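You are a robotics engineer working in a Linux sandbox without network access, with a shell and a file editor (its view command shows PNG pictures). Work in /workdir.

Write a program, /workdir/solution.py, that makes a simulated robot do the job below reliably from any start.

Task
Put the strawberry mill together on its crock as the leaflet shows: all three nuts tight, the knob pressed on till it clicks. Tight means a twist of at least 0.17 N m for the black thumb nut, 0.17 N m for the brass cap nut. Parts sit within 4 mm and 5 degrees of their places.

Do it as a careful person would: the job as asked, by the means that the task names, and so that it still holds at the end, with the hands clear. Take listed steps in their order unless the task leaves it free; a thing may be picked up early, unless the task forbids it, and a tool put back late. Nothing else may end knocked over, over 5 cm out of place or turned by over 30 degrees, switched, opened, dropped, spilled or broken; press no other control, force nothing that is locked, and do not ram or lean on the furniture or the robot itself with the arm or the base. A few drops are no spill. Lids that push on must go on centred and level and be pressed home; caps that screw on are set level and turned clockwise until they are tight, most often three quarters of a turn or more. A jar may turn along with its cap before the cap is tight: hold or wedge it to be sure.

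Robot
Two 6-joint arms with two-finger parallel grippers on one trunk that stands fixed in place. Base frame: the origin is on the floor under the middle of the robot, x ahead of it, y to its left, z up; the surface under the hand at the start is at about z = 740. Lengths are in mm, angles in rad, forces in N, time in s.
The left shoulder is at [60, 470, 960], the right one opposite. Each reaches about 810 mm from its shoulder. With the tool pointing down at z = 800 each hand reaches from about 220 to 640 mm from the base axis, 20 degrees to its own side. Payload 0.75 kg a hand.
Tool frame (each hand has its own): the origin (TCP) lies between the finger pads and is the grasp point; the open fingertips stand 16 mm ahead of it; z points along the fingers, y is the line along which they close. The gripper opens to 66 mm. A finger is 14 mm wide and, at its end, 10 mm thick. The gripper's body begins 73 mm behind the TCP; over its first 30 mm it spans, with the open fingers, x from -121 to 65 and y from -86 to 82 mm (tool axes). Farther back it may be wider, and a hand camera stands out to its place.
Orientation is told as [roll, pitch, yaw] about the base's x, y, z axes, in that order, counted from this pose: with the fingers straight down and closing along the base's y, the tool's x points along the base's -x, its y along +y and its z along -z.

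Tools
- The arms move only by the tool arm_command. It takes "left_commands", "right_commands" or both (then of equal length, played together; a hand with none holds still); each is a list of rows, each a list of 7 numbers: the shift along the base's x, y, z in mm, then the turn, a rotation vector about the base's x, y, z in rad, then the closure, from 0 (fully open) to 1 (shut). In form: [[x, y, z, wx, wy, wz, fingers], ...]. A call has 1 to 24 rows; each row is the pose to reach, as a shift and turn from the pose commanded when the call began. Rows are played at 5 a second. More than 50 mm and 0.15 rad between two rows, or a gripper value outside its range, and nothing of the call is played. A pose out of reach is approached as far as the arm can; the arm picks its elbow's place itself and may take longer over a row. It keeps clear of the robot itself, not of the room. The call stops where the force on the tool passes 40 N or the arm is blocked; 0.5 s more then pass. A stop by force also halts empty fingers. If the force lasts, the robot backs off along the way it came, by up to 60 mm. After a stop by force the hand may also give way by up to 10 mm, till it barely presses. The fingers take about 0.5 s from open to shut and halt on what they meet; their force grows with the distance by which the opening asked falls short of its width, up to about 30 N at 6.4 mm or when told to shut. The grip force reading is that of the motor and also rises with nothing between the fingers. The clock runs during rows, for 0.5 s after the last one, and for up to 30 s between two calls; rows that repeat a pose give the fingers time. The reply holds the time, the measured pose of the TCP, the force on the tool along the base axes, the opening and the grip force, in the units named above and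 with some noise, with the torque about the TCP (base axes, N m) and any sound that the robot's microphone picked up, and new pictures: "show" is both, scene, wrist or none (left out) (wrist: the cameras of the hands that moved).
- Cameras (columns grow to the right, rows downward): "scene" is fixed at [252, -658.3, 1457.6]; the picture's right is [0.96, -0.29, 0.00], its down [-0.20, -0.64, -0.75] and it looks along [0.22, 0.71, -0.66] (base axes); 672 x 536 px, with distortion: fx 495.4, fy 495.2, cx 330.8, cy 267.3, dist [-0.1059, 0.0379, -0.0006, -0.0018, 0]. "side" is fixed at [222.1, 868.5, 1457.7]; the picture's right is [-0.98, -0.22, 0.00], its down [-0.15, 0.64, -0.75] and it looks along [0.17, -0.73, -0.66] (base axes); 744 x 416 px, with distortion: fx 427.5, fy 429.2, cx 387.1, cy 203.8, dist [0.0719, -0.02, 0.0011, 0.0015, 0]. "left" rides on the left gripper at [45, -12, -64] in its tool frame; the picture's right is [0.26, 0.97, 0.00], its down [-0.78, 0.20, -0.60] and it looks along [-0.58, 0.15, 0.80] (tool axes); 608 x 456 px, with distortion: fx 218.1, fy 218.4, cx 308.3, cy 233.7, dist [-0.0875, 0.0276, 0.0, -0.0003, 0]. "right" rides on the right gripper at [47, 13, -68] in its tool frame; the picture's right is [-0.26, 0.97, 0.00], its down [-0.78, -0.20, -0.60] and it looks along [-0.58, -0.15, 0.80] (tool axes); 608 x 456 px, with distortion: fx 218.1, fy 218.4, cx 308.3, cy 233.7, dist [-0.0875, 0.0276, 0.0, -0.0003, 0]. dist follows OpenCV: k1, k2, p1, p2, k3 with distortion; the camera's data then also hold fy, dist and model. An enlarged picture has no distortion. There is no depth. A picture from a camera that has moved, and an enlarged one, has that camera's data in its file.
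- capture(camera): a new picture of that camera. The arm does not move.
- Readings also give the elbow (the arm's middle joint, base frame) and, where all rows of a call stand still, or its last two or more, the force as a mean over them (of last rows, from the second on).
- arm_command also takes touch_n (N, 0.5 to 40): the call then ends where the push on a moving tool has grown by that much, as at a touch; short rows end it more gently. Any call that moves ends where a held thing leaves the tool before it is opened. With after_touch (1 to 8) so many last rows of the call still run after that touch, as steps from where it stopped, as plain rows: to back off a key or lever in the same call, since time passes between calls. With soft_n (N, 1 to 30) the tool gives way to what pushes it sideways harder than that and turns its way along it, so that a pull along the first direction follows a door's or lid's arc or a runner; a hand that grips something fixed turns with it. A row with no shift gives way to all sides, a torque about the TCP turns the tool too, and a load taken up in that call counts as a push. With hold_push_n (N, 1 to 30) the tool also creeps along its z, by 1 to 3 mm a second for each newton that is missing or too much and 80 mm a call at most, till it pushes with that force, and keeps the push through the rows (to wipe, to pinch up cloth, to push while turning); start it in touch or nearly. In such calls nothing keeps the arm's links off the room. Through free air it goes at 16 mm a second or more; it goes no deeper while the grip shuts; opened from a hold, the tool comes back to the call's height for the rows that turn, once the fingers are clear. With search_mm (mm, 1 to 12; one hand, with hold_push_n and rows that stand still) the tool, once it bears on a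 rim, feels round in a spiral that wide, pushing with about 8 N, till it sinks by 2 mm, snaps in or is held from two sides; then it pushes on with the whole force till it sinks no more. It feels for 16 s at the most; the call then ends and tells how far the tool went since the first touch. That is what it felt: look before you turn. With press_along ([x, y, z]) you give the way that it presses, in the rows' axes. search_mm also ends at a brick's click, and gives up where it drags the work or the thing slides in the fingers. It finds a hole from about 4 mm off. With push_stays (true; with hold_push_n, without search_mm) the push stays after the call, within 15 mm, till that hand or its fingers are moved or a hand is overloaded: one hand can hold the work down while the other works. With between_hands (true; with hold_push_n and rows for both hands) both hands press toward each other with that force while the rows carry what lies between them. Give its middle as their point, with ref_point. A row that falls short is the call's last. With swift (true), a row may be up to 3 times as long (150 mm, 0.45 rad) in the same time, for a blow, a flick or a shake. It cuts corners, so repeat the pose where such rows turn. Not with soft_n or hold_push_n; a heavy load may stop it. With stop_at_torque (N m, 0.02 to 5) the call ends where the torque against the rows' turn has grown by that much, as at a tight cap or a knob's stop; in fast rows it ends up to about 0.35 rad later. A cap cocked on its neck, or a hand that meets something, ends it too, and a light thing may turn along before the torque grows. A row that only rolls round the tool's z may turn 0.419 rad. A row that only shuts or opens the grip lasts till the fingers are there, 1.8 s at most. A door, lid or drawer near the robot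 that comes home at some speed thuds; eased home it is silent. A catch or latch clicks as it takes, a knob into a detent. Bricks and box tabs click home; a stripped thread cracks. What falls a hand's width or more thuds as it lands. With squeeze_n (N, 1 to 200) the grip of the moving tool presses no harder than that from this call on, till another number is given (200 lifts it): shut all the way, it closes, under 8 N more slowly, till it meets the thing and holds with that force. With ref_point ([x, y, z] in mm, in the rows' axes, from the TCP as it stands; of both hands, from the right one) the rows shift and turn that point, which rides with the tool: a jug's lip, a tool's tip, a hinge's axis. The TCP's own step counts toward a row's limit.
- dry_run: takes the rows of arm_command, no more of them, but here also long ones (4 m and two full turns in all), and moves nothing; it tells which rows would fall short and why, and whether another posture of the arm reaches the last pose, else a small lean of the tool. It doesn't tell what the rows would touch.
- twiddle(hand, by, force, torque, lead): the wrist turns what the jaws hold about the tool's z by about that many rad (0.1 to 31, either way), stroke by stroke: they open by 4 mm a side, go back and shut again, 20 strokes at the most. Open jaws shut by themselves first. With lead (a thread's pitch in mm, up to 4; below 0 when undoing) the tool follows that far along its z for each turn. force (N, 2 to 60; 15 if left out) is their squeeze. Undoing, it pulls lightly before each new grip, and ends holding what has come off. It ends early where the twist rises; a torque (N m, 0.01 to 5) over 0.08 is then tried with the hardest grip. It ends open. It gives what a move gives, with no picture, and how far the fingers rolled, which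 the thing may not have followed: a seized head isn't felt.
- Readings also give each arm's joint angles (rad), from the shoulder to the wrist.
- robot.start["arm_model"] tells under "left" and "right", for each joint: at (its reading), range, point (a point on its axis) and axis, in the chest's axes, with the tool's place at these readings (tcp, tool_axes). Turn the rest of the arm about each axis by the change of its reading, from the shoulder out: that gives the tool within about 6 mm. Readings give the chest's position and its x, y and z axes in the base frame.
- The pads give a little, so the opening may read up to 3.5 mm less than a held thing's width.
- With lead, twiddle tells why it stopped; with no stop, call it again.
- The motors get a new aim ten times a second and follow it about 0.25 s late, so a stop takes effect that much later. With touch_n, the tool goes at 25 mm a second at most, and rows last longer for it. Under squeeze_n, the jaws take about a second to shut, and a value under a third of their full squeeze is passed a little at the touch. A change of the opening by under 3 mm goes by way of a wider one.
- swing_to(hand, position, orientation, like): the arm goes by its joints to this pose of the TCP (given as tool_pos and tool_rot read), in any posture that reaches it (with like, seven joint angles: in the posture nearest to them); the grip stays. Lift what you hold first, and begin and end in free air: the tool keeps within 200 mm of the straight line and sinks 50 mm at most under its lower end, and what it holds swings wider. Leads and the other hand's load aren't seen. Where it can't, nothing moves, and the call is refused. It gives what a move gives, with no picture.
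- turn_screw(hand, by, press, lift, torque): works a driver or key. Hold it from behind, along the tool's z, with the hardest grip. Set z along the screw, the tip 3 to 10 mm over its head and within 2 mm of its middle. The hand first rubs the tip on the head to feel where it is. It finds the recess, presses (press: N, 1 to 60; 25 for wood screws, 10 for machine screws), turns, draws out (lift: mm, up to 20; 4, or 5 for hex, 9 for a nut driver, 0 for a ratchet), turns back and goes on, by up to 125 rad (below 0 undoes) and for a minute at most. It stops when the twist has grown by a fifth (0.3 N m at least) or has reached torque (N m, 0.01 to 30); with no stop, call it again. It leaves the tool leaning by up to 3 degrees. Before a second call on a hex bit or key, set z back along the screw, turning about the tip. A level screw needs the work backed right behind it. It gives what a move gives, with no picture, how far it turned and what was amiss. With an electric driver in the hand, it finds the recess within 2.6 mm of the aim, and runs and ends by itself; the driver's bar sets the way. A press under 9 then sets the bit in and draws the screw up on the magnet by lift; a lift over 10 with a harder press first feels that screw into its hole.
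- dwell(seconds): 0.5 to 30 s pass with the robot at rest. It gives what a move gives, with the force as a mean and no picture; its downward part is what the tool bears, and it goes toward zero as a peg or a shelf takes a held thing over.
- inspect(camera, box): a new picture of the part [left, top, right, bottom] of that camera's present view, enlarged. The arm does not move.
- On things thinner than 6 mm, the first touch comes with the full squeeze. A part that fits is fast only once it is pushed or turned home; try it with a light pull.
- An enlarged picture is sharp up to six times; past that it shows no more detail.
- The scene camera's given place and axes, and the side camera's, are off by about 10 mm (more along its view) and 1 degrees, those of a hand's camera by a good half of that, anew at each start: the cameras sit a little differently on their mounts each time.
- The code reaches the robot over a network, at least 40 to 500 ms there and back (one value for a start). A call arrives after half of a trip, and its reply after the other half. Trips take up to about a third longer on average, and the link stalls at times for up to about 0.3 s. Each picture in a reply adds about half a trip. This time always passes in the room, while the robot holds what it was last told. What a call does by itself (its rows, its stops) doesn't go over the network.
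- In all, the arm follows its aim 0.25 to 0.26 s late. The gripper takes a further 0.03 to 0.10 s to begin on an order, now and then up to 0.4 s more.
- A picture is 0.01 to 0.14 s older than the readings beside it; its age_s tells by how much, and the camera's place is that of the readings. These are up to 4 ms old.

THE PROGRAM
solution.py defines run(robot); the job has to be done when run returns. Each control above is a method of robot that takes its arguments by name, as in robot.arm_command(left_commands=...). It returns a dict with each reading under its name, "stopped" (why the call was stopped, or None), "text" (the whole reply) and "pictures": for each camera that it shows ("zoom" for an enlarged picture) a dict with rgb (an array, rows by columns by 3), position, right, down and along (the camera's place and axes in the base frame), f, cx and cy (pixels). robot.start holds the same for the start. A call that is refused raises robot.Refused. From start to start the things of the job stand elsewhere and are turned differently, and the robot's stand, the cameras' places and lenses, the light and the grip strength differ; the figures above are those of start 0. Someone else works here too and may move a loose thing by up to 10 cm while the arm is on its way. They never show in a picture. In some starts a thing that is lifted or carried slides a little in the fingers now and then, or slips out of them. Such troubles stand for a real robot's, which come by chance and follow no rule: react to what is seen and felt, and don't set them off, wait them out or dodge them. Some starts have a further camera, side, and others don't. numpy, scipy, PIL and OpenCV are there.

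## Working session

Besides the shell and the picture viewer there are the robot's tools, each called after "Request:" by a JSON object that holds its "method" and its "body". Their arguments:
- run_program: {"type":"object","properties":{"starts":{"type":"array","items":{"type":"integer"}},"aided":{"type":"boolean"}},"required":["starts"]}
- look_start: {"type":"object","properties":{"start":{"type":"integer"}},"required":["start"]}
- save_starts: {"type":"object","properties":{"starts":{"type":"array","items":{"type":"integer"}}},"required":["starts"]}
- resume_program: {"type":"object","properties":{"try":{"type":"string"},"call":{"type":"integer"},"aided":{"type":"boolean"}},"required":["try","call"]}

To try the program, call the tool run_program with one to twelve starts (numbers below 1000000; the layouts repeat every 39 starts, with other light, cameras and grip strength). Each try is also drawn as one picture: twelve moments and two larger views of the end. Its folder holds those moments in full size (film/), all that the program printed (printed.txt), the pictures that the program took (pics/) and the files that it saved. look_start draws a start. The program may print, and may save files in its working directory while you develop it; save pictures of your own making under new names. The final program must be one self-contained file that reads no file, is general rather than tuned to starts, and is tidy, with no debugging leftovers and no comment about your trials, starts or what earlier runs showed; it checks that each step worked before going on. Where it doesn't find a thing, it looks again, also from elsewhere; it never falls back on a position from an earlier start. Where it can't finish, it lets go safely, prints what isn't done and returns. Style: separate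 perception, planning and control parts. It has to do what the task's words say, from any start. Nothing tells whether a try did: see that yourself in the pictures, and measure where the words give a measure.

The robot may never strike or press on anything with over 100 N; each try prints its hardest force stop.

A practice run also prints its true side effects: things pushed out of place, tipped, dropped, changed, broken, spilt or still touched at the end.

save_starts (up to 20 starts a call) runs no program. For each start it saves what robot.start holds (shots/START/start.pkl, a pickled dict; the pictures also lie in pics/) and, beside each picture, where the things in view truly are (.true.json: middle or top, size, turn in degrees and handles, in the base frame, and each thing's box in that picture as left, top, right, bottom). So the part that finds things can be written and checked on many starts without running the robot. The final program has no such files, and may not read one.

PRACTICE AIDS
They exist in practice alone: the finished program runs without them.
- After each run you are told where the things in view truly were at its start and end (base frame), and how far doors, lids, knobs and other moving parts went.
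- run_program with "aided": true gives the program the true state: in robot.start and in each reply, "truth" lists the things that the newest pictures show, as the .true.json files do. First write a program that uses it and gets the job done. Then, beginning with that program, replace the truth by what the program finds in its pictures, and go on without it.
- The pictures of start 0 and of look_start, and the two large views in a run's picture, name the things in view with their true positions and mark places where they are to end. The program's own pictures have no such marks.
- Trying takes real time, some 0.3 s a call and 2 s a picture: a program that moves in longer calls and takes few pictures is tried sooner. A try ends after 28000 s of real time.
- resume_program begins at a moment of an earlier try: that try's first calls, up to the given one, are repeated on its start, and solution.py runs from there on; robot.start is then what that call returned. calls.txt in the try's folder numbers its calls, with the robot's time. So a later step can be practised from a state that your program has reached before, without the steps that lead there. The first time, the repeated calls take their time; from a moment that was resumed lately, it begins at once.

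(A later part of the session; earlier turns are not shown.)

```bash
cd /workdir; cat src/60_skills.py src/70_scout.py
```

```text
# =============================================================================
# Skills: moving, looking and holding
# =============================================================================

GOOD_FIT, POOR_FIT = 0.45, 0.28
# How far a part may have moved in the fingers: on its way, and since a look a moment ago.
SLIDE, SLIGHT_SLIDE = Doubt(4, 3, 5 * DEG, 5 * DEG), Doubt(3, 2, 2 * DEG, 2 * DEG)


def levelled(name, frame):
    """The pose of a part with a slight tilt taken out, about the same middle."""
    if tilt_of(frame) > (5 if name in ('crank', 'bar', 'hopper') else 8) * DEG:
        return frame
    return turned_about(frame, carry(frame, SHAPES[name].middle), turn_between(frame[:3, 2], UP))


class Workshop:
    """The two arms in their world, and the skills that all steps share."""

    def __init__(self, robot):
        self.link = Link(robot)
        self.arms = [Arm(self.link, side) for side in ('left', 'right')]
        self.world = World()
        self.planner = Planner(self.world, self.arms)
        self.mill = ['crock']   # the parts that have been put together
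        self.missing = {}       # parts that are not where they were, with the last place at which they were seen
        self.latest = None      # the last part that a hand went for, and the station

    def other(self, arm):
        return self.arms[arm is self.arms[0]]

    def travel(self, arm, goal):
        if arm.shoulder[1] * (goal[1, 3] - arm.shoulder[1] / 2) < 0:
            self.park(self.other(arm))
        waypoints = self.planner.route(arm, goal)
        if waypoints is None:
            raise Setback('there is no free way for the hand')
        for joints in waypoints:
            if not arm.follow([joints]):
                raise Setback('the hand met something on its way')

    def park(self, arm):
        outward = 0.1 * np.sign(arm.shoulder[1])
        rest = pose(arm.shoulder + 260 * heading(outward) + 50 * UP, pointing(outward, 0.1))
        if arm.joints[4] < 0:
            joints = arm.calibration.joints_for(rest)
            arm.follow([joints * (1, 1, 1, 0, 0, 0) - (0, 0, 0, 0, 0.4, 0)])
            arm.swing(joints)
        if norm(arm.tool[:3, 3] - rest[:3, 3]) > 40:
            self.travel(arm, rest)

    def sight(self, arm, bodies, doubt, blockers=(), picture=None):
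        """Take a close picture of some bodies and find them in it."""
        if picture is None:
            points = np.vstack([carry(b.frame, b.shape.edges[::5, :3]) for b in bodies])
            if doubt.yaw > 1 and bodies[0].shape.period:
                middle = bodies[0].middle if doubt.pivot is None else doubt.pivot
                points = np.vstack([(points - middle) @ about_z(k) + middle for k in range(6)])
            picture = arm.photograph(np.vstack([points + way for way in np.vstack([np.eye(3), -np.eye(3)]) * doubt.shift]))
        fit = locate(picture, bodies, fingers_at(arm.tool, arm.gap) + list(blockers), doubt)
        fit.picture = picture
        return fit

    def in_view(self, arm, *without):
        """What may hide something from an arm's camera, apart from its fingers."""
        held = [Body(SHAPES[arm.held], arm.load)] if arm.held else []
        return held + [self.world.things[name] for name in self.mill if name not in without and name in self.world.things]

    def lose(self, name):
        self.missing[name] = self.world.frame(name)[:3, 3]
        raise Setback(f'the {name} is not where it was')

    def mill_in_view(self, arm):
        """The mill's large parts, which tell its pose, and what may hide them."""
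        names = [name for name in self.mill if name in ('hopper', 'bar')] or ['crock']
        return [self.world.things[name] for name in names], self.in_view(arm, *names)

    def look_at_mill(self, arm, doubt):
        """Bring the mill's pose up to date, from aside if a held part is in the way."""
        if arm.held:
            bodies, blockers = self.mill_in_view(arm)
            arm.glide(self.planner.vantage(arm, bodies, blockers[1:]), step=20)
        bodies, blockers = self.mill_in_view(arm)
        fit = self.sight(arm, bodies, doubt, blockers)
        if fit.score < POOR_FIT + 0.05:
            fit = max(fit, self.sight(arm, bodies, Doubt(25, 8, 1.5 * DEG, 12 * DEG), blockers), key=lambda f: f.score)
        if fit.score < POOR_FIT:
            self.lose('crock')
        self.world.move(self.mill, fit.move)

    def glance_at_mill(self, arm):
        """Correct the mill's place by what little of it shows from here."""
        bodies, blockers = self.mill_in_view(arm)
        fit = self.sight(arm, bodies, Doubt(3, 2, 0.7 * DEG, 0.1 * DEG), blockers)
        if fit.score > POOR_FIT + 0.05 and fit.count > 100:
            self.world.move(self.mill, fit.move)

    def approach(self, name, grasp, station):
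        """Bring the fingers to their place at a part, steering by pictures."""
        arm, self.latest = station.arm, (name, station)
        self.park(self.other(arm))
        arm.set_gap(station.opening)
        self.travel(arm, station.above)
        for doubt, back in ((Doubt(14, 7, 3 * DEG, 6 * DEG), 14), (Doubt(4, 3, 1.5 * DEG, 2 * DEG), 0)):
            if name in self.mill:
                self.look_at_mill(arm, doubt)
            else:
                part = self.world.things[name]
                fit = self.sight(arm, [part], doubt, self.in_view(arm))
                as_expected = norm(carry(fit.move, part.middle) - part.middle) < 4 and norm(turn_of(fit.move)) < 4 * DEG
                if fit.score < (POOR_FIT - 0.06 if as_expected else GOOD_FIT - 0.07 if back else POOR_FIT):
                    self.lose(name)
                self.world.put(name, levelled(name, fit.move @ self.world.frame(name)))
            goal = self.world.frame(name) @ grasp.tool @ pose((0, 0, -back))
            arm.settle(goal, within=1.5 if back else 0.8, height=3 if back else 1.0)
            log('at', back, (difference(arm.tool, goal, goal[:3, 3]) * SIX).round(1))  #dev
        if norm(carry(arm.tool, (0, 0, 12)) - carry(goal, (0, 0, 12))) > 3:
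            raise Setback(f'the fingers do not get to the {name}')

    def close_in(self, name, grasp, station):
        """Shut the fingers on a part."""
        arm = station.arm
        self.approach(name, grasp, station)
        arm.set_gap(0)
        log('shut', arm.gap, grasp.width)  #dev
        if not -4.5 < arm.gap - grasp.width < (2.0 if name == 'crock' else 1.0):
            arm.set_gap(station.opening)
            arm.glide(station.above, step=15)
            self.lose(name)

    def pick(self, transfer):
        arm, name = transfer.arm, transfer.name
        self.close_in(name, transfer.grasp, transfer.pick)
        arm.held, arm.grip = name, inverse(arm.tool) @ self.world.things.pop(name).frame
        arm.glide(shifted(arm.tool, 25 * UP), step=15)
        self.check_grip(arm, SLIDE)

    def check_grip(self, arm, doubt):
        """See how the held part sits in the fingers."""
        tool, held = arm.tool, Body(SHAPES[arm.held], arm.load)
        blockers = self.in_view(arm)[1:] if arm.held in ('sieve', 'paddle') else []
        if arm.gap > 2 and len(visible_edges(arm.lens_at(tool), [held], blockers + fingers_at(tool, arm.gap))) < 60:
            return
        fit = self.sight(arm, [held], doubt, blockers)
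        if fit.score < 0.4:
            wide = self.sight(arm, [held], Doubt(15, 10, 20 * DEG, 8 * DEG), blockers)
            fit = wide if wide.score > max(fit.score + 0.05, POOR_FIT + 0.05) else fit
        if fit.score < POOR_FIT - 0.04 or arm.gap < 2:
            raise Setback(f'the {arm.held} is not in the fingers')
        arm.grip = inverse(arm.tool) @ fit.move @ tool @ arm.grip
        log('grip', arm.gap, arm.grip[:3, 3], (arm.load[:2, 2] / DEG).round(1))  #dev

    def height(self, arm, seat):
        """How far the held part is above its seat."""
        return float((inverse(seat) @ arm.load)[2, 3])

    def hover(self, arm, seat, height, within):
        arm.settle(seat @ pose((0, 0, height)) @ inverse(arm.grip), arm.grip[:3, 3], within)
        log('hover', err(arm, seat))  #dev

    def lower(self, arm, seat, force=3.0, step=5.0, depth=6.0):
        """Lower the held part towards its seat till it rests on something; give its height."""
        pressing = False
        while True:
            before = self.height(arm, seat)
            goal = seat @ pose((0, 0, before - (1.5 if pressing else step))) @ inverse(arm.grip)
            arm.glide(goal, step=8, free=False, force=-force * UP if pressing else None)
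            height = self.height(arm, seat)
            log('down', pressing, err(arm, seat), arm.reading('contact_force').round())  #dev
            if (pressing and before - height < 0.7) or height < -depth:
                return height
            pressing = before - height < step / 2

    def set_down(self, arm, goal, opening):
        self.travel(arm, shifted(goal, SET_DOWN_RISE * UP) @ inverse(arm.grip))
        self.check_grip(arm, SLIDE)
        arm.glide(shifted(goal, 5 * UP) @ inverse(arm.grip), step=12)
        self.lower(arm, goal, 1.5)
        self.release(arm, opening, levelled(arm.held, arm.load))

    def release(self, arm, opening, frame):
        arm.ease()
        self.world.put(arm.held, frame)
        arm.held = None
        arm.set_gap(opening)
        arm.glide(shifted(arm.tool, 12 * UP) @ pose((0, 0, -20)), step=15)

    def withdraw(self, arm):
        """Take a hand away from whatever it is near or grips."""
        arm.ease()
        if arm.closure == 1:
            arm.set_gap(arm.gap + 16)
        if arm.joints[4] < 0:
            for back in (100, 50):
                if arm.glide(shifted(arm.tool @ pose((0, 0, -back)), 0.4 * back * UP), step=20):
                    break
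            self.park(arm)
        elif arm.tool[2, 3] < TABLE + 220:
            arm.glide(shifted(arm.tool, 15 * UP) @ pose((0, 0, -25)), step=15)

    def put_away(self, arm):
        """Put a held part down in a free place, or note that it has left the fingers."""
        name = arm.held
        arm.set_gap(0)
        if arm.gap < 2:
            self.missing[name], arm.held = arm.load[:3, 3], None
            return
        arm.ease()
        arm.glide(shifted(arm.tool, 30 * UP), step=12)
        with contextlib.suppress(Setback):
            self.check_grip(arm, SLIDE)
        crock, doubt = self.world.frame('crock')[:3, 3], 100 * ('crock' in self.missing)
        goal, opening = self.planner.resting_place(arm, [crock + doubt * heading(k * np.pi / 4) for k in range(8)])
        self.travel(arm, shifted(goal, 35 * UP) @ inverse(arm.grip))
        self.lower(arm, goal, 1.5)
        self.release(arm, opening, levelled(name, arm.load))

    def shift(self, transfer):
        """Move a part to another place on the table."""
        log('shift', transfer.name, transfer.arm.side, transfer.cost, transfer.goal[:3, 3])  #dev
        self.pick(transfer)
        self.set_down(transfer.arm, transfer.goal, transfer.place.opening)

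    def shove(self, arm, way, share, down=0.0):
        """Push a little harder each time till the tool has gone some share of a short, level way; give how it moved."""
        start = arm.tool
        for push in (0.5, 1.5, 2.5, 3.5, 4.5, 6):
            arm.glide(shifted(start, way), force=push * unit(way) - down * UP, free=False, step=5)
            moved = (arm.tool - start)[:3, 3]
            log('slid', push, way.round(1), moved.round(1), arm.reading('contact_force').round())  #dev
            if moved @ unit(way) > share * norm(way):
                break
        arm.ease()
        return moved

    def nudge(self, plan):
        """Slide a part along with the shut fingertips pressed on its top."""
        arm, name = plan.arm, plan.name
        way = (plan.goal - self.world.frame(name))[:3, 3]
        log('nudge', name, arm.side, plan.cost, plan.grasp.lean / DEG, way)  #dev
        self.approach(name, plan.grasp, plan.pick)
        arm.glide(shifted(arm.tool, -2 * UP), force=-5 * UP, free=False, step=6)
        self.world.move([name], pose(self.shove(arm, way, 0.7, 5) * (0.7, 0.7, 0)))
        arm.glide(shifted(arm.tool, 15 * UP) @ pose((0, 0, -25)), step=15)
        fit = self.sight(arm, [self.world.things[name]], Doubt(16, 4, 2 * DEG))
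        if fit.score < GOOD_FIT - 0.07:
            self.lose(name)
        self.world.put(name, levelled(name, fit.move @ self.world.frame(name)))

    def drag(self, plan):
        """Drag the crock, with what is on it, by one of its ears."""
        arm = plan.arm
        self.close_in('crock', plan.grasp, plan.pick)
        start, hold = self.world.frame('crock'), arm.tool
        way = difference(start, plan.goal, start[:3, 3]) * (1, 1, 0, 0, 0, 1)
        count = int(max(norm(way[:2]) / 20, abs(way[5]) / 0.1)) + 1
        for share in [*np.linspace(0, 1, count + 1)[1:], 1, 1]:
            joints = arm.calibration.joints_for(move_about(start[:3, 3], share * way) @ hold, arm.joints)
            if joints is None or not arm.send([joints - arm.joints], free=False, step=10) or arm.gap < 35:
                break
            log('drag', share, (difference(arm.tool, move_about(start[:3, 3], share * way) @ hold, arm.tool[:3, 3]) * SIX).round(1), arm.gap)  #dev
        arm.ease()
        end = arm.tool @ inverse(hold) @ start
        self.world.move(self.mill, standing(*end[:2, 3], start[2, 3], yaw_of(end)) @ inverse(start))
        arm.set_gap(FULL_GAP)
        arm.glide(arm.tool @ pose((0, 0, -50)), step=20)
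        self.look_at_mill(arm, Doubt(25, 5, 1.5 * DEG, 20 * DEG))


# =============================================================================
# Finding things
# =============================================================================

# Where a hand stops to survey the table: reach from its shoulder, turn towards the middle and lean, in degrees.
SURVEYS = (((300, 0, -10), (530, 15, 0), (530, 42, 0), (400, 45, -10), (300, 22, -10)),
           ((260, -20, -20), (500, -8, 10), (570, 25, 20), (560, 52, 20), (430, 62, -5), (380, 30, -15)))
# The things that the arms are calibrated on: their heights, and views as distance, lean, sway and roll.
CROCK_VIEWS = ((150, 10, 0, 0), (110, 25, 0, 70))
TRAY_VIEWS = ((190, 0, 0, 0), (150, 30, 0, 0), (130, 15, 15, 80), (130, 15, -15, -80), (120, 15, 0, 150))
LANDMARKS = dict(crock=(TABLE, CROCK_VIEWS), hopper=(TABLE + TRAY_FLOOR, TRAY_VIEWS), bar=(TABLE + 16, TRAY_VIEWS))


class Scout(Workshop):
    """Calibrates the arms and keeps the world's picture true."""

    def __init__(self, robot):
        super().__init__(robot)
        self.pictures = []      # the latest survey
        self.calibrated = False

    def survey(self, stations):
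        self.pictures = []
        for arm in self.arms:
            self.park(self.other(arm))
            arm.set_gap(FULL_GAP)
            for reach, inward, lean in stations:
                way = -np.sign(arm.shoulder[1]) * inward * DEG
                station = pose((*(arm.shoulder + reach * heading(way))[:2], TABLE + 270), pointing(way, lean * DEG))
                if self.planner.route(arm, station):
                    self.travel(arm, station)
                    self.pictures.append(arm.photograph())

    def top_view(self, pictures):
        for picture in pictures:
            arm = self.arms[picture.side == 'right']
            picture.frame, picture.free = arm.calibration.tool(picture.joints) @ arm.calibration.mount, arm.clear_view
        return TopView(pictures)

    def usable(self, arm):
        """The survey's pictures that suit an arm: till both are calibrated, only its own."""
        return [p for p in self.pictures if self.calibrated or p.side == arm.side]

    def map_fixtures(self, pictures):
        view = self.top_view(pictures)
        self.world.table = view.table()
        if self.calibrated or 'leaflet' not in self.world.things:
            self.world.put('leaflet', view.leaflet(self.world.others('leaflet')))
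        for name, frame in view.trays().items() if self.calibrated else ():
            self.world.put(name, frame)

    def view_from(self, arm, point, distance, lean=0, sway=0, roll=0):
        """Move a hand to where its camera sees a point; False if it can't."""
        tool = self.planner.viewpoint(arm, point, distance, lean * DEG, sway * DEG, roll * DEG)
        if tool is None or self.planner.route(arm, tool) is None:
            return False
        self.travel(arm, tool)
        return True

    def examine(self, arm, name, place):
        """Look closely at a place for a part.  If it is there, note its pose and give the fit."""
        world, shape = self.world, SHAPES[name]
        names = [n for n in self.mill if n in world.things] if name == 'crock' else []
        rest = dict(crock=0, bar=8, crank=6).get(name, 0)
        height = world.support(place) + rest if self.calibrated else LANDMARKS[name][0]
        guess = pose((*(place - shape.middle)[:2], height))
        if not self.view_from(arm, carry(guess, shape.middle), 170 if name in LANDMARKS else 130, 10 * (name == 'crock')):
            return None
        doubt = Doubt(20, 10, dict(crank=40, bar=8, hopper=8).get(name, 3) * DEG, np.pi)
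        if name in LANDMARKS:
            doubt = Doubt(35, 10, doubt.tilt, np.pi) if self.calibrated else Doubt(50, 20, 7 * DEG, np.pi)
        bodies = [Body(shape, guess)]
        if len(names) > 1:
            move = guess @ inverse(world.frame('crock'))
            bodies = [world.things[n].moved(move) for n in names if n in ('hopper', 'bar')]
        fit = self.sight(arm, bodies, doubt, [] if names else self.in_view(arm))
        fit.frame = fit.move @ guess
        taken = [b for n, b in world.things.items() if n not in (name, *names) and n.split()[-1] in LOOKS]
        least = POOR_FIT if len(names) > 1 else GOOD_FIT - 0.08 * (name in LANDMARKS)
        if fit.score < least or any(norm(b.middle - carry(fit.frame, shape.middle)) < 18 for b in taken):
            return None
        frame = levelled(name, fit.frame)
        if names:
            old = world.frame('crock')
            yaw = yaw_of(old) + wrap(yaw_of(frame) - yaw_of(old), np.pi)
            world.move(names, standing(*frame[:2, 3], TABLE, yaw) @ inverse(old))
        else:
            world.put(name, frame)
        return fit

    def searches(self, name, arm):
        """Sets of pictures to search for a part, each with the number of places worth a closer look."""
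        near = self.missing.get(name)
        if near is None:
            yield self.usable(arm), 1 if self.calibrated else 3
            near = self.missing.get(name)
        if near is not None:
            arm, pictures = arm or self.planner.nearest(near), []
            arm.set_gap(FULL_GAP)
            for along in (-70, 50):
                point = np.array([*near[:2], TABLE + 60 * (name == 'crock')]) + along * heading(bearing(near - arm.shoulder))
                if self.view_from(arm, point, 220):
                    pictures.append(arm.photograph())
            yield pictures, 2
        for stations in SURVEYS[::-1]:
            self.survey(stations)
            yield self.usable(arm), 4

    def find(self, name, arm=None, rounds=4):
        """Search for a part: on the map, round its last place, then in new surveys.  Give the fit, or None."""
        world = self.world
        skipped = self.mill if name == 'crock' else [name]
        if name != 'crock':
            world.things.pop(name, None)
        look, lift = ('hopper', 60) if name == 'crock' and len(self.mill) > 1 else (name, 0)
        for pictures, count in itertools.islice(self.searches(name, arm), rounds):
            known = [body for other, body in world.things.items() if other not in skipped and 'tray' not in other]
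            for place in self.top_view(pictures).candidates(look, known, world.table, lift)[:count] if pictures else ():
                fit = self.examine(arm or self.planner.nearest(place), name, place)
                if fit:
                    self.missing.pop(name, None)
                    return fit
                self.missing.setdefault(name, place)
        return None

    def calibrate(self):
        """Learn the arms' errors from views of the crock and of the large part on each arm's tray."""
        sightings, labels = [], {}
        for arm, own in zip(self.arms, ('hopper', 'bar')):
            pictures = self.usable(arm)
            arm.clear_view = cv2.dilate(finger_mask(pictures), np.ones((15, 15), np.uint8)) == 0
            if not find_mount(arm.calibration, pictures, arm.gap):
                print(f'The {arm.side} camera does not show its fingers clearly.')
            self.map_fixtures(pictures)
            for name in ('crock', own):
                height, views = LANDMARKS[name]
                for distance, lean, sway, roll in views:
                    roll *= np.sign(arm.shoulder[1]) if name == 'crock' else 1
                    fit = None
                    if name in labels:
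                        if not self.view_from(arm, self.world.things[name].middle, distance, lean, sway, roll):
                            continue
                        known = sum(s.calibration is arm.calibration for s in sightings) > 3
                        doubt = Doubt(20, 10, 3 * DEG, 4 * DEG) if known else Doubt(45, 20, 7 * DEG, 9 * DEG)
                        fit = self.sight(arm, [self.world.things[name]], doubt)
                        fit.frame = fit.move @ self.world.frame(name)
                        if fit.score < GOOD_FIT - 0.1:
                            self.missing[name], fit = self.world.frame(name)[:3, 3], None
                    if fit is None:
                        fit = self.find(name, arm)
                        if fit is None:
                            raise Setback(f'the {name} is not to be found')
                        if name not in labels or norm(fit.frame[:2, 3] - places[labels[name]][:2, 3]) > 50:
                            labels[name] = (name, len(sightings))
                    sightings.append(Sighting(arm.calibration, labels[name], height, fit.frame, fit))
                    places = adjust(sightings)
                    for seen, label in labels.items():
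                        self.world.put(seen, places[label])
            self.park(arm)
        self.calibrated = True
        log('misfits', [round(s.misfit) for s in sightings], labels)  #dev

    def explore(self):
        """Calibrate the arms and find the fixtures and the parts, the plainest ones first."""
        if not self.calibrated:
            self.survey(SURVEYS[0])
            self.calibrate()
        self.map_fixtures(self.pictures)
        for name in ('sieve', 'paddle', 'knob', 'cap', 'nut', 'second nut', 'crank'):
            if name not in self.world.things:
                self.find(name, rounds=3)
```

```bash
cd /workdir; cat src/80_fitting.py src/90_job.py
```

```text
# =============================================================================
# Putting parts on the mill
# =============================================================================

class Seat:
    """Where a part belongs, and how it gets there."""

    def __init__(self, base, offset, turns, lean, rise, align, play, force, slack):
        self.base, self.offset = base, offset   # the part that it sits on, and its place on that part
        self.turns = turns                      # in how many turns it fits
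        self.lean = lean                        # how far the hand that brings it may lean
        self.rise, self.align = rise, align     # the heights at which it arrives and at which it is lined up
        self.play = play                        # how far off it may be and still go in
        self.force, self.slack = force, slack   # the push that takes it home, and how high it may then stand


SEATS = {'hopper': Seat('crock', (0, 0, 60), 2, ANY_LEAN, 60, 10, 1.5, 3, 3.0),
         'sieve': Seat('hopper', (0, 0, 3), 24, 25 * DEG, 62, 8, 1.5, 3, 3.0),
         'paddle': Seat('sieve', (0, 0, 3), 24, 25 * DEG, 62, 21, 1.3, 3, 3.5),
         'bar': Seat('hopper', (0, 0, 48.6), 2, ANY_LEAN, 36, 25, 0.9, 8, 3.0),
         'nut': Seat('hopper', (STUD_X, 0, 54.6), 24, 0, 45, 11, 1.0, 3, 6.0),
         'second nut': Seat('hopper', (-STUD_X, 0, 54.6), 24, 0, 45, 11, 1.0, 3, 6.0),
         'crank': Seat('paddle', (0, 0, 52), 6, ANY_LEAN, 28, 11, 0.6, 2, 3.0),
         'cap': Seat('paddle', (0, 0, 60), 24, 0, 42, 11, 1.0, 3, 6.0),
         'knob': Seat('crank', (CRANK_ARM, 0, 8), 24, 0, 62, 22, 1.0, 3, 14.0)}
# Where to try in turn to get a part in, in units of its play; before some tries the hand looks anew.
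PECKS = [size * heading(k * 144 * DEG + size) for k, size in enumerate([0] * 3 + [1] * 5 + [0] + [1.7] * 5)]
NEW_LOOKS = (0, 2, 8)
ROLL_LIMIT = 2.8
BINDING = 0.15          # the rise in torque at which a turn stops, in N m


class Fitter(Scout):
    """Fetches parts and sets them in their places."""

    def __init__(self, robot):
        super().__init__(robot)
        self.undone = list(SEATS)

    def seats(self, name):
        seat = SEATS[name]
        base = self.world.frame(seat.base)
        return [base @ standing(*seat.offset, 2 * np.pi * k / seat.turns) for k in range(seat.turns)]

    def seat_for(self, name, frame):
        """Of the part's seats, the one that is turned most like a pose."""
        best = max(self.seats(name), key=lambda seat: seat[:3, 0] @ frame[:3, 0])
        return best @ standing(0, 0, 0, yaw_of(inverse(best) @ frame)) if SEATS[name].turns > 6 else best

    def arrange(self, clear_of=None):
        """Drag the crock to where an upright hand reaches all its threads, or else out of a part's way."""
        for _ in range(4):
            plan = self.planner.workplace(self.undone, self.mill, clear_of)
            if plan is None:
                return
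            goal, in_the_way = plan
            way = np.linspace(self.world.frame('crock')[:3, 3], goal[:3, 3], 10)
            for name in in_the_way:
                transfer = self.planner.aside(name, self.planner.nearest(goal[:3, 3]), way)
                if transfer:
                    self.shift(transfer)
            hold = self.planner.drag(goal, self.mill)
            if hold is None:
                raise Setback('the crock cannot be taken by an ear')
            self.drag(hold)

    def free(self, name):
        """Drag the mill away from a part that it hems in, and move that part into the open."""
        before = self.world.frame('crock')[:3, 3]
        self.arrange(name)
        way = np.linspace(before, self.world.frame('crock')[:3, 3], 10)
        transfer = self.planner.aside(name, self.planner.nearest(before), way)
        if transfer:
            self.shift(transfer)
        self.arrange()

    def make_room(self, name):
        """Slide a part out of its corner, or take a neighbour away from it; False if neither can be done."""
        plan = self.planner.way_out(name)
        if plan:
            self.nudge(plan)
            return True
        avoid = [self.world.frame(other)[:3, 3] for other in (name, 'crock')]
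        for other in self.planner.neighbours(name, self.mill):
            transfer = self.planner.aside(other, self.planner.nearest(avoid[1]), avoid)
            if transfer:
                self.shift(transfer)
                return True
        return False

    def fetch(self, name):
        """Bring a part over its seat; give the last transfer."""
        seat = SEATS[name]
        for _ in range(4):
            if self.planner.finger_room(name) >= SCANT_ROOM or not self.make_room(name):
                break
        for _ in range(4):
            seats = self.seats(name)
            transfer = self.planner.next_leg(name, seats, seat.rise, seat.lean)
            if not transfer:
                self.free(name)
            elif any(transfer.goal is goal for goal in seats):
                log('fetch', name, transfer.arm.side, transfer.cost, transfer.grasp.lean / DEG, transfer.pick.opening, transfer.place.opening)  #dev
                self.pick(transfer)
                self.travel(transfer.arm, shifted(transfer.goal, seat.rise * UP) @ inverse(transfer.arm.grip))
                return transfer
            else:
                self.shift(transfer)
        raise Setback(f'no hand can bring the {name} to the mill')

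    def sight_point(self, arm, body, point, doubt, blockers):
        """Where a point of a body truly is, from two pictures taken with the hand rolled round."""
        information, push = np.diag(np.array([8, 8, 1.5]) ** -2.0), np.zeros(3)
        for roll in (-0.3, ROLL_LIMIT):
            arm.roll_to(roll)
            fit = self.sight(arm, [body], doubt, [Body(SHAPES[arm.held], arm.load), *blockers])
            if fit.score > 0.35:
                found = carry(fit.move, point)
                ray = unit(found - fit.picture.eye)
                across = (np.eye(3) - np.outer(ray, ray)) / 0.25 ** 2
                information, push = information + across, push + across @ (found - point)
        if not push.any():
            raise Setback(f'the place for the {arm.held} is not to be seen')
        log('sighted', np.linalg.solve(information, push))  #dev
        return point + np.linalg.solve(information, push)

    def look_at_paddle(self, arm, yaw_doubt=4 * DEG):
        """See how the paddle is turned, and where its shaft stands as seen from here."""
        doubt = Doubt(4, 0.8, 0.4 * DEG, yaw_doubt)
        fit = self.sight(arm, [self.world.things['paddle']], doubt, self.in_view(arm, 'paddle'))
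        if fit.score > POOR_FIT:
            self.world.move(['paddle'], fit.move)

    def centre_paddle(self, *along):
        """Forget where the paddle was seen from nearby: the bar holds it in the middle of the hopper."""
        middle = carry(self.world.frame('hopper'), np.add(SEATS['sieve'].offset, SEATS['paddle'].offset))
        self.world.move(['paddle', *along], pose(middle - self.world.frame('paddle')[:3, 3]))

    def find_flats(self):
        """See how the paddle's hexagon is turned before the crank comes to hide it."""
        shaft = carry(self.world.frame('paddle'), SEATS['crank'].offset)
        arm = self.planner.nearest(shaft)
        arm.set_gap(FULL_GAP)
        if self.view_from(arm, shaft, 85, 5):
            self.look_at_mill(arm, Doubt(10, 5, 1 * DEG, 3 * DEG))
            self.centre_paddle()
            self.look_at_paddle(arm, np.pi)
            log('flats', yaw_of(self.world.frame('paddle')) / DEG, truths(['paddle']))  #dev

    def line_up_on_pin(self, arm, name, goal):
        """Hold a nut or the knob just over its pin; give the seat under the pin as it is seen."""
        things = self.world.things
        if name == 'knob':
            tip = carry(goal, (0, 0, 18))
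            seen = self.sight_point(arm, things['crank'], tip, Doubt(5, 2, 1 * DEG, 6 * DEG), [things['cap']])
        else:
            peg = Body(SHAPES['thread' if name == 'cap' else 'stud'], goal)
            tip, seen = peg.middle, self.sight_point(arm, peg, peg.middle, Doubt(5, 1), [])
        goal = standing(*(goal[:3, 3] + seen - tip), yaw_of(arm.load))
        self.check_grip(arm, SLIGHT_SLIDE)
        self.hover(arm, goal, SEATS[name].align + 1, 1)
        self.check_grip(arm, SLIGHT_SLIDE)
        if name in SCREWS and (norm(arm.grip[:2, 3]) > 2.5 or norm(arm.grip[:2, 2]) > 4.5 * DEG):
            raise Setback(f'the {name} sits askew in the fingers')
        return goal

    def line_up(self, arm, name):
        """Hold a part just over its seat; give the seat."""
        seat = SEATS[name]
        self.check_grip(arm, SLIDE)
        self.look_at_mill(arm, Doubt(10, 5, 1 * DEG, 3 * DEG))
        goal = self.seat_for(name, arm.load)
        self.hover(arm, goal, seat.rise, 2)
        if name in UPRIGHT:
            return self.line_up_on_pin(arm, name, goal)
        if name == 'crank':
            self.centre_paddle()
            self.look_at_paddle(arm)
        self.hover(arm, self.seat_for(name, arm.load), seat.align + (8 if name == 'crank' else 4), 1)
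        self.check_grip(arm, SLIGHT_SLIDE)
        if name == 'crank':
            self.look_at_paddle(arm)
        else:
            self.glance_at_mill(arm)
        return self.seat_for(name, arm.load)

    def catches(self, arm, goal, height):
        """Give a nut its first turn; True if it has taken the thread.  If not, the turn is undone."""
        start = arm.roll
        arm.roll_to(-ROLL_LIMIT, stop_at_torque=BINDING)
        now = self.height(arm, goal)
        log('first turn', height, now, err(arm, goal))  #dev
        if height - now > 0.6 or 1 < now < SEATS[arm.held].slack:
            return True
        arm.ease()
        arm.roll_to(start + 0.1)
        return False

    def insert(self, arm, name):
        """Get the held part into its place; give the seat."""
        seat, goal, height = SEATS[name], None, None
        for count, peck in enumerate(PECKS[::2] if name in SCREWS else PECKS):
            if count in NEW_LOOKS or name in SCREWS:
                if count:
                    arm.glide(shifted(arm.tool, (seat.rise - self.height(arm, goal)) * UP), step=12)
                goal, height = self.line_up(arm, name), seat.align
            aim = shifted(goal, seat.play * peck)
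            self.hover(arm, aim, height, 0.5 if seat.play > 1 else 0.3)
            height = self.lower(arm, aim, seat.force, 4.0)
            log('lowered', name, height)  #dev
            if self.catches(arm, goal, height) if name in SCREWS else height < seat.slack:
                return goal
            arm.ease()
            if height > seat.align + 12:
                break
            height += 3.5
        raise Setback(f'the {name} does not go in')

    def put_on(self, name):
        """Fetch a part and set it in its place; give the arm.  The fingers stay shut on a nut or the knob."""
        if name == 'crank':
            self.find_flats()
        transfer = self.fetch(name)
        arm = transfer.arm
        goal = self.insert(arm, name)
        if name in UPRIGHT:
            self.world.put(name, arm.load)
            arm.held = None
        else:
            if name in ('sieve', 'paddle'):
                # They have more play than the bar's holes allow for, so they are let go in the very middle.
                arm.ease()
                self.hover(arm, goal, self.height(arm, goal) + 2.2, 0.3)
            self.release(arm, transfer.place.opening, self.seats(name)[0] if name == 'hopper' else goal)
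            if name == 'crank':
                self.centre_paddle(name)
            self.check_seated(arm, name)
        self.mill.append(name)
        return arm

    def offset_on_mill(self, arm, name):
        """Where a part is seen from here, in the frame of its seat; None if it is not seen."""
        world, base = self.world, 'hopper' if 'hopper' in self.mill else 'crock'
        blockers = self.in_view(arm, base) + [world.things[name]]
        around = self.sight(arm, [world.things[base]], Doubt(8, 5, 1 * DEG, 5 * DEG), blockers)
        if around.score > POOR_FIT:
            world.move(self.mill + [name], around.move)
        goal = world.frame(name)
        if name == 'sieve':
            pin = Body(SHAPES['sieve pin'], goal @ pose((0, 0, 3)))
            fit = self.sight(arm, [pin], Doubt(5, 0.5), self.in_view(arm))
            fit.move = pose(carry(fit.move, pin.middle) - pin.middle)
        else:
            doubt = Doubt(6, 6, 5 * DEG, (30 if name in ('paddle', 'crank') else 4) * DEG)
            fit = self.sight(arm, [world.things[name]], doubt, self.in_view(arm), around.picture)
        off = inverse(goal) @ fit.move @ goal
        log('seated', name, around.score, fit.score, off[:3, 3], tilt_of(off) / DEG, yaw_of(off) / DEG, truths([name]))  #dev
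        return off if fit.score > POOR_FIT else None

    def check_seated(self, arm, name):
        """Look whether a part sits as it should on the mill.  The crank hangs a little till its cap is on."""
        world, off = self.world, None
        if name in ('hopper', 'bar', 'crank'):
            arm.set_gap(FULL_GAP)
        for distance, lean, roll in ((95, 5, 0), (110, 10, 70)):
            self.view_from(arm, carry(world.frame('crock'), (0, 0, 110)), distance, lean, roll=roll)
            off = self.offset_on_mill(arm, name)
            if (off is not None and norm(off[:2, 3]) < 3.8 and abs(off[2, 3]) < 4.5
                    and tilt_of(off) < (11 if name == 'crank' else 4) * DEG):
                shift = off[:2, 3] * (name in ('hopper', 'sieve'))
                world.put(name, world.frame(name) @ standing(*shift, 0, yaw_of(off) * (name != 'bar')))
                return
        if off is None:
            self.lose(name)
        world.put(name, world.frame(name) @ off)
        raise Setback(f'the {name} does not sit right')

    def find_on_mill(self, name):
        """Look for a part that was lost over its seat.  A nut or the knob that is on its pin joins the mill."""
        world, guess = self.world, self.seats(name)[0] @ pose((0, 0, 6))
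        arm, part = self.planner.nearest(guess[:3, 3]), Body(SHAPES[name], guess)
        world.things.pop(name, None)
        arm.set_gap(FULL_GAP)
        if not self.view_from(arm, part.middle, 130, 5):
            return False
        fit = self.sight(arm, [part], Doubt(20, 12, 20 * DEG, np.pi), self.in_view(arm))
        if fit.score < GOOD_FIT:
            return False
        world.put(name, levelled(name, fit.move @ guess))
        bodies, blockers = self.mill_in_view(arm)
        around = self.sight(arm, bodies, Doubt(12, 5, 1 * DEG, 5 * DEG), blockers + [world.things[name]])
        if around.score > POOR_FIT:
            world.move(self.mill, around.move)
        off = (inverse(self.seats(name)[0]) @ world.frame(name))[:3, 3]
        if name in UPRIGHT and norm(off[:2]) < 3.5 and off[2] < SEATS[name].slack + 3:
            self.mill.append(name)
        for found in (name, 'crock'):
            self.missing.pop(found, None)
        return True


# =============================================================================
# The job
# =============================================================================

MOST_SETBACKS = 7       # for one step


class Assembly(Fastener):
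    """The leaflet's steps in their order, and what to do when one goes wrong."""

    def __init__(self, robot):
        super().__init__(robot)
        self.explored = False

    def find_lost(self, name):
        """Search for all that is missing; the crock and the part for this step must turn up."""
        if name in self.missing and norm(self.missing[name] - self.seats(name)[0][:3, 3]) < 130:
            self.find_on_mill(name)
        if 'crock' in self.missing and not self.find('crock'):
            raise Setback('the crock is not to be found')
        for other in [lost for lost in self.missing if lost != name]:
            self.find(other, rounds=1)
        if (name in self.missing or name not in self.world.things) and not (self.find(name) or self.find_on_mill(name)):
            raise Setback(f'the {name} is not to be found')

    def step(self, name):
        self.find_lost(name)
        if name in self.mill:
            arm = self.reach_for(name)
        else:
            crock = self.world.frame('crock')
            ill_placed = name == 'hopper' or self.planner.awkwardness(crock[:2, 3], yaw_of(crock), [name]) > 3.5
            if ill_placed and self.world.frame(name)[2, 3] < TABLE + 40:
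                self.arrange()
            self.link.clicked = False
            arm = self.put_on(name)
        if name in UPRIGHT:
            self.fasten(arm, name)
        self.undone.remove(name)
        snapshot(self, name[:3])  #dev

    def make_safe(self):
        """Leave both hands empty and clear of the work."""
        for arm in sorted(self.arms, key=lambda arm: arm.joints[4] < 0):
            if arm.held == 'knob' and self.link.clicked:
                self.world.put('knob', arm.load)
                self.mill.append('knob')
                arm.held = None
            if arm.held:
                self.put_away(arm)
            if not arm.held:
                self.withdraw(arm)

    def build(self):
        setbacks, troubled = collections.Counter(), False
        while self.undone and setbacks[self.undone[0]] < MOST_SETBACKS:
            name = self.undone[0]
            try:
                if troubled:
                    self.make_safe()
                if not self.explored:
                    self.explore()
                    self.explored = True
                    snapshot(self, 'map')  #dev
                self.step(name)
                troubled = False
            except Exception as setback:
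                print(f'A setback on the way to the {name}: {setback}.')
                log('SETBACK', name, setback, '' if isinstance(setback, Setback) else traceback.format_exc())  #dev
                self.planner.shunned += [self.latest] if self.latest else []
                self.latest = None
                setbacks[name] += 1
                troubled = True

    def touch_up(self):
        try:
            self.centre_hopper()
        except Setback as setback:
            print(f'The hopper is left as it sits in the crock: {setback}.')

    def stand_down(self):
        """Take the hands out of the way, and tell what is not done."""
        if self.undone:
            print(f'The mill is not finished. Not in place or not fast: {", ".join(self.undone)}.')
            self.make_safe()
        for arm in self.arms:
            with contextlib.suppress(Setback):
                self.park(arm)


def run(robot):
    job = Assembly(robot)
    job.build()
    if not job.undone:
        job.touch_up()
    job.stand_down()
```

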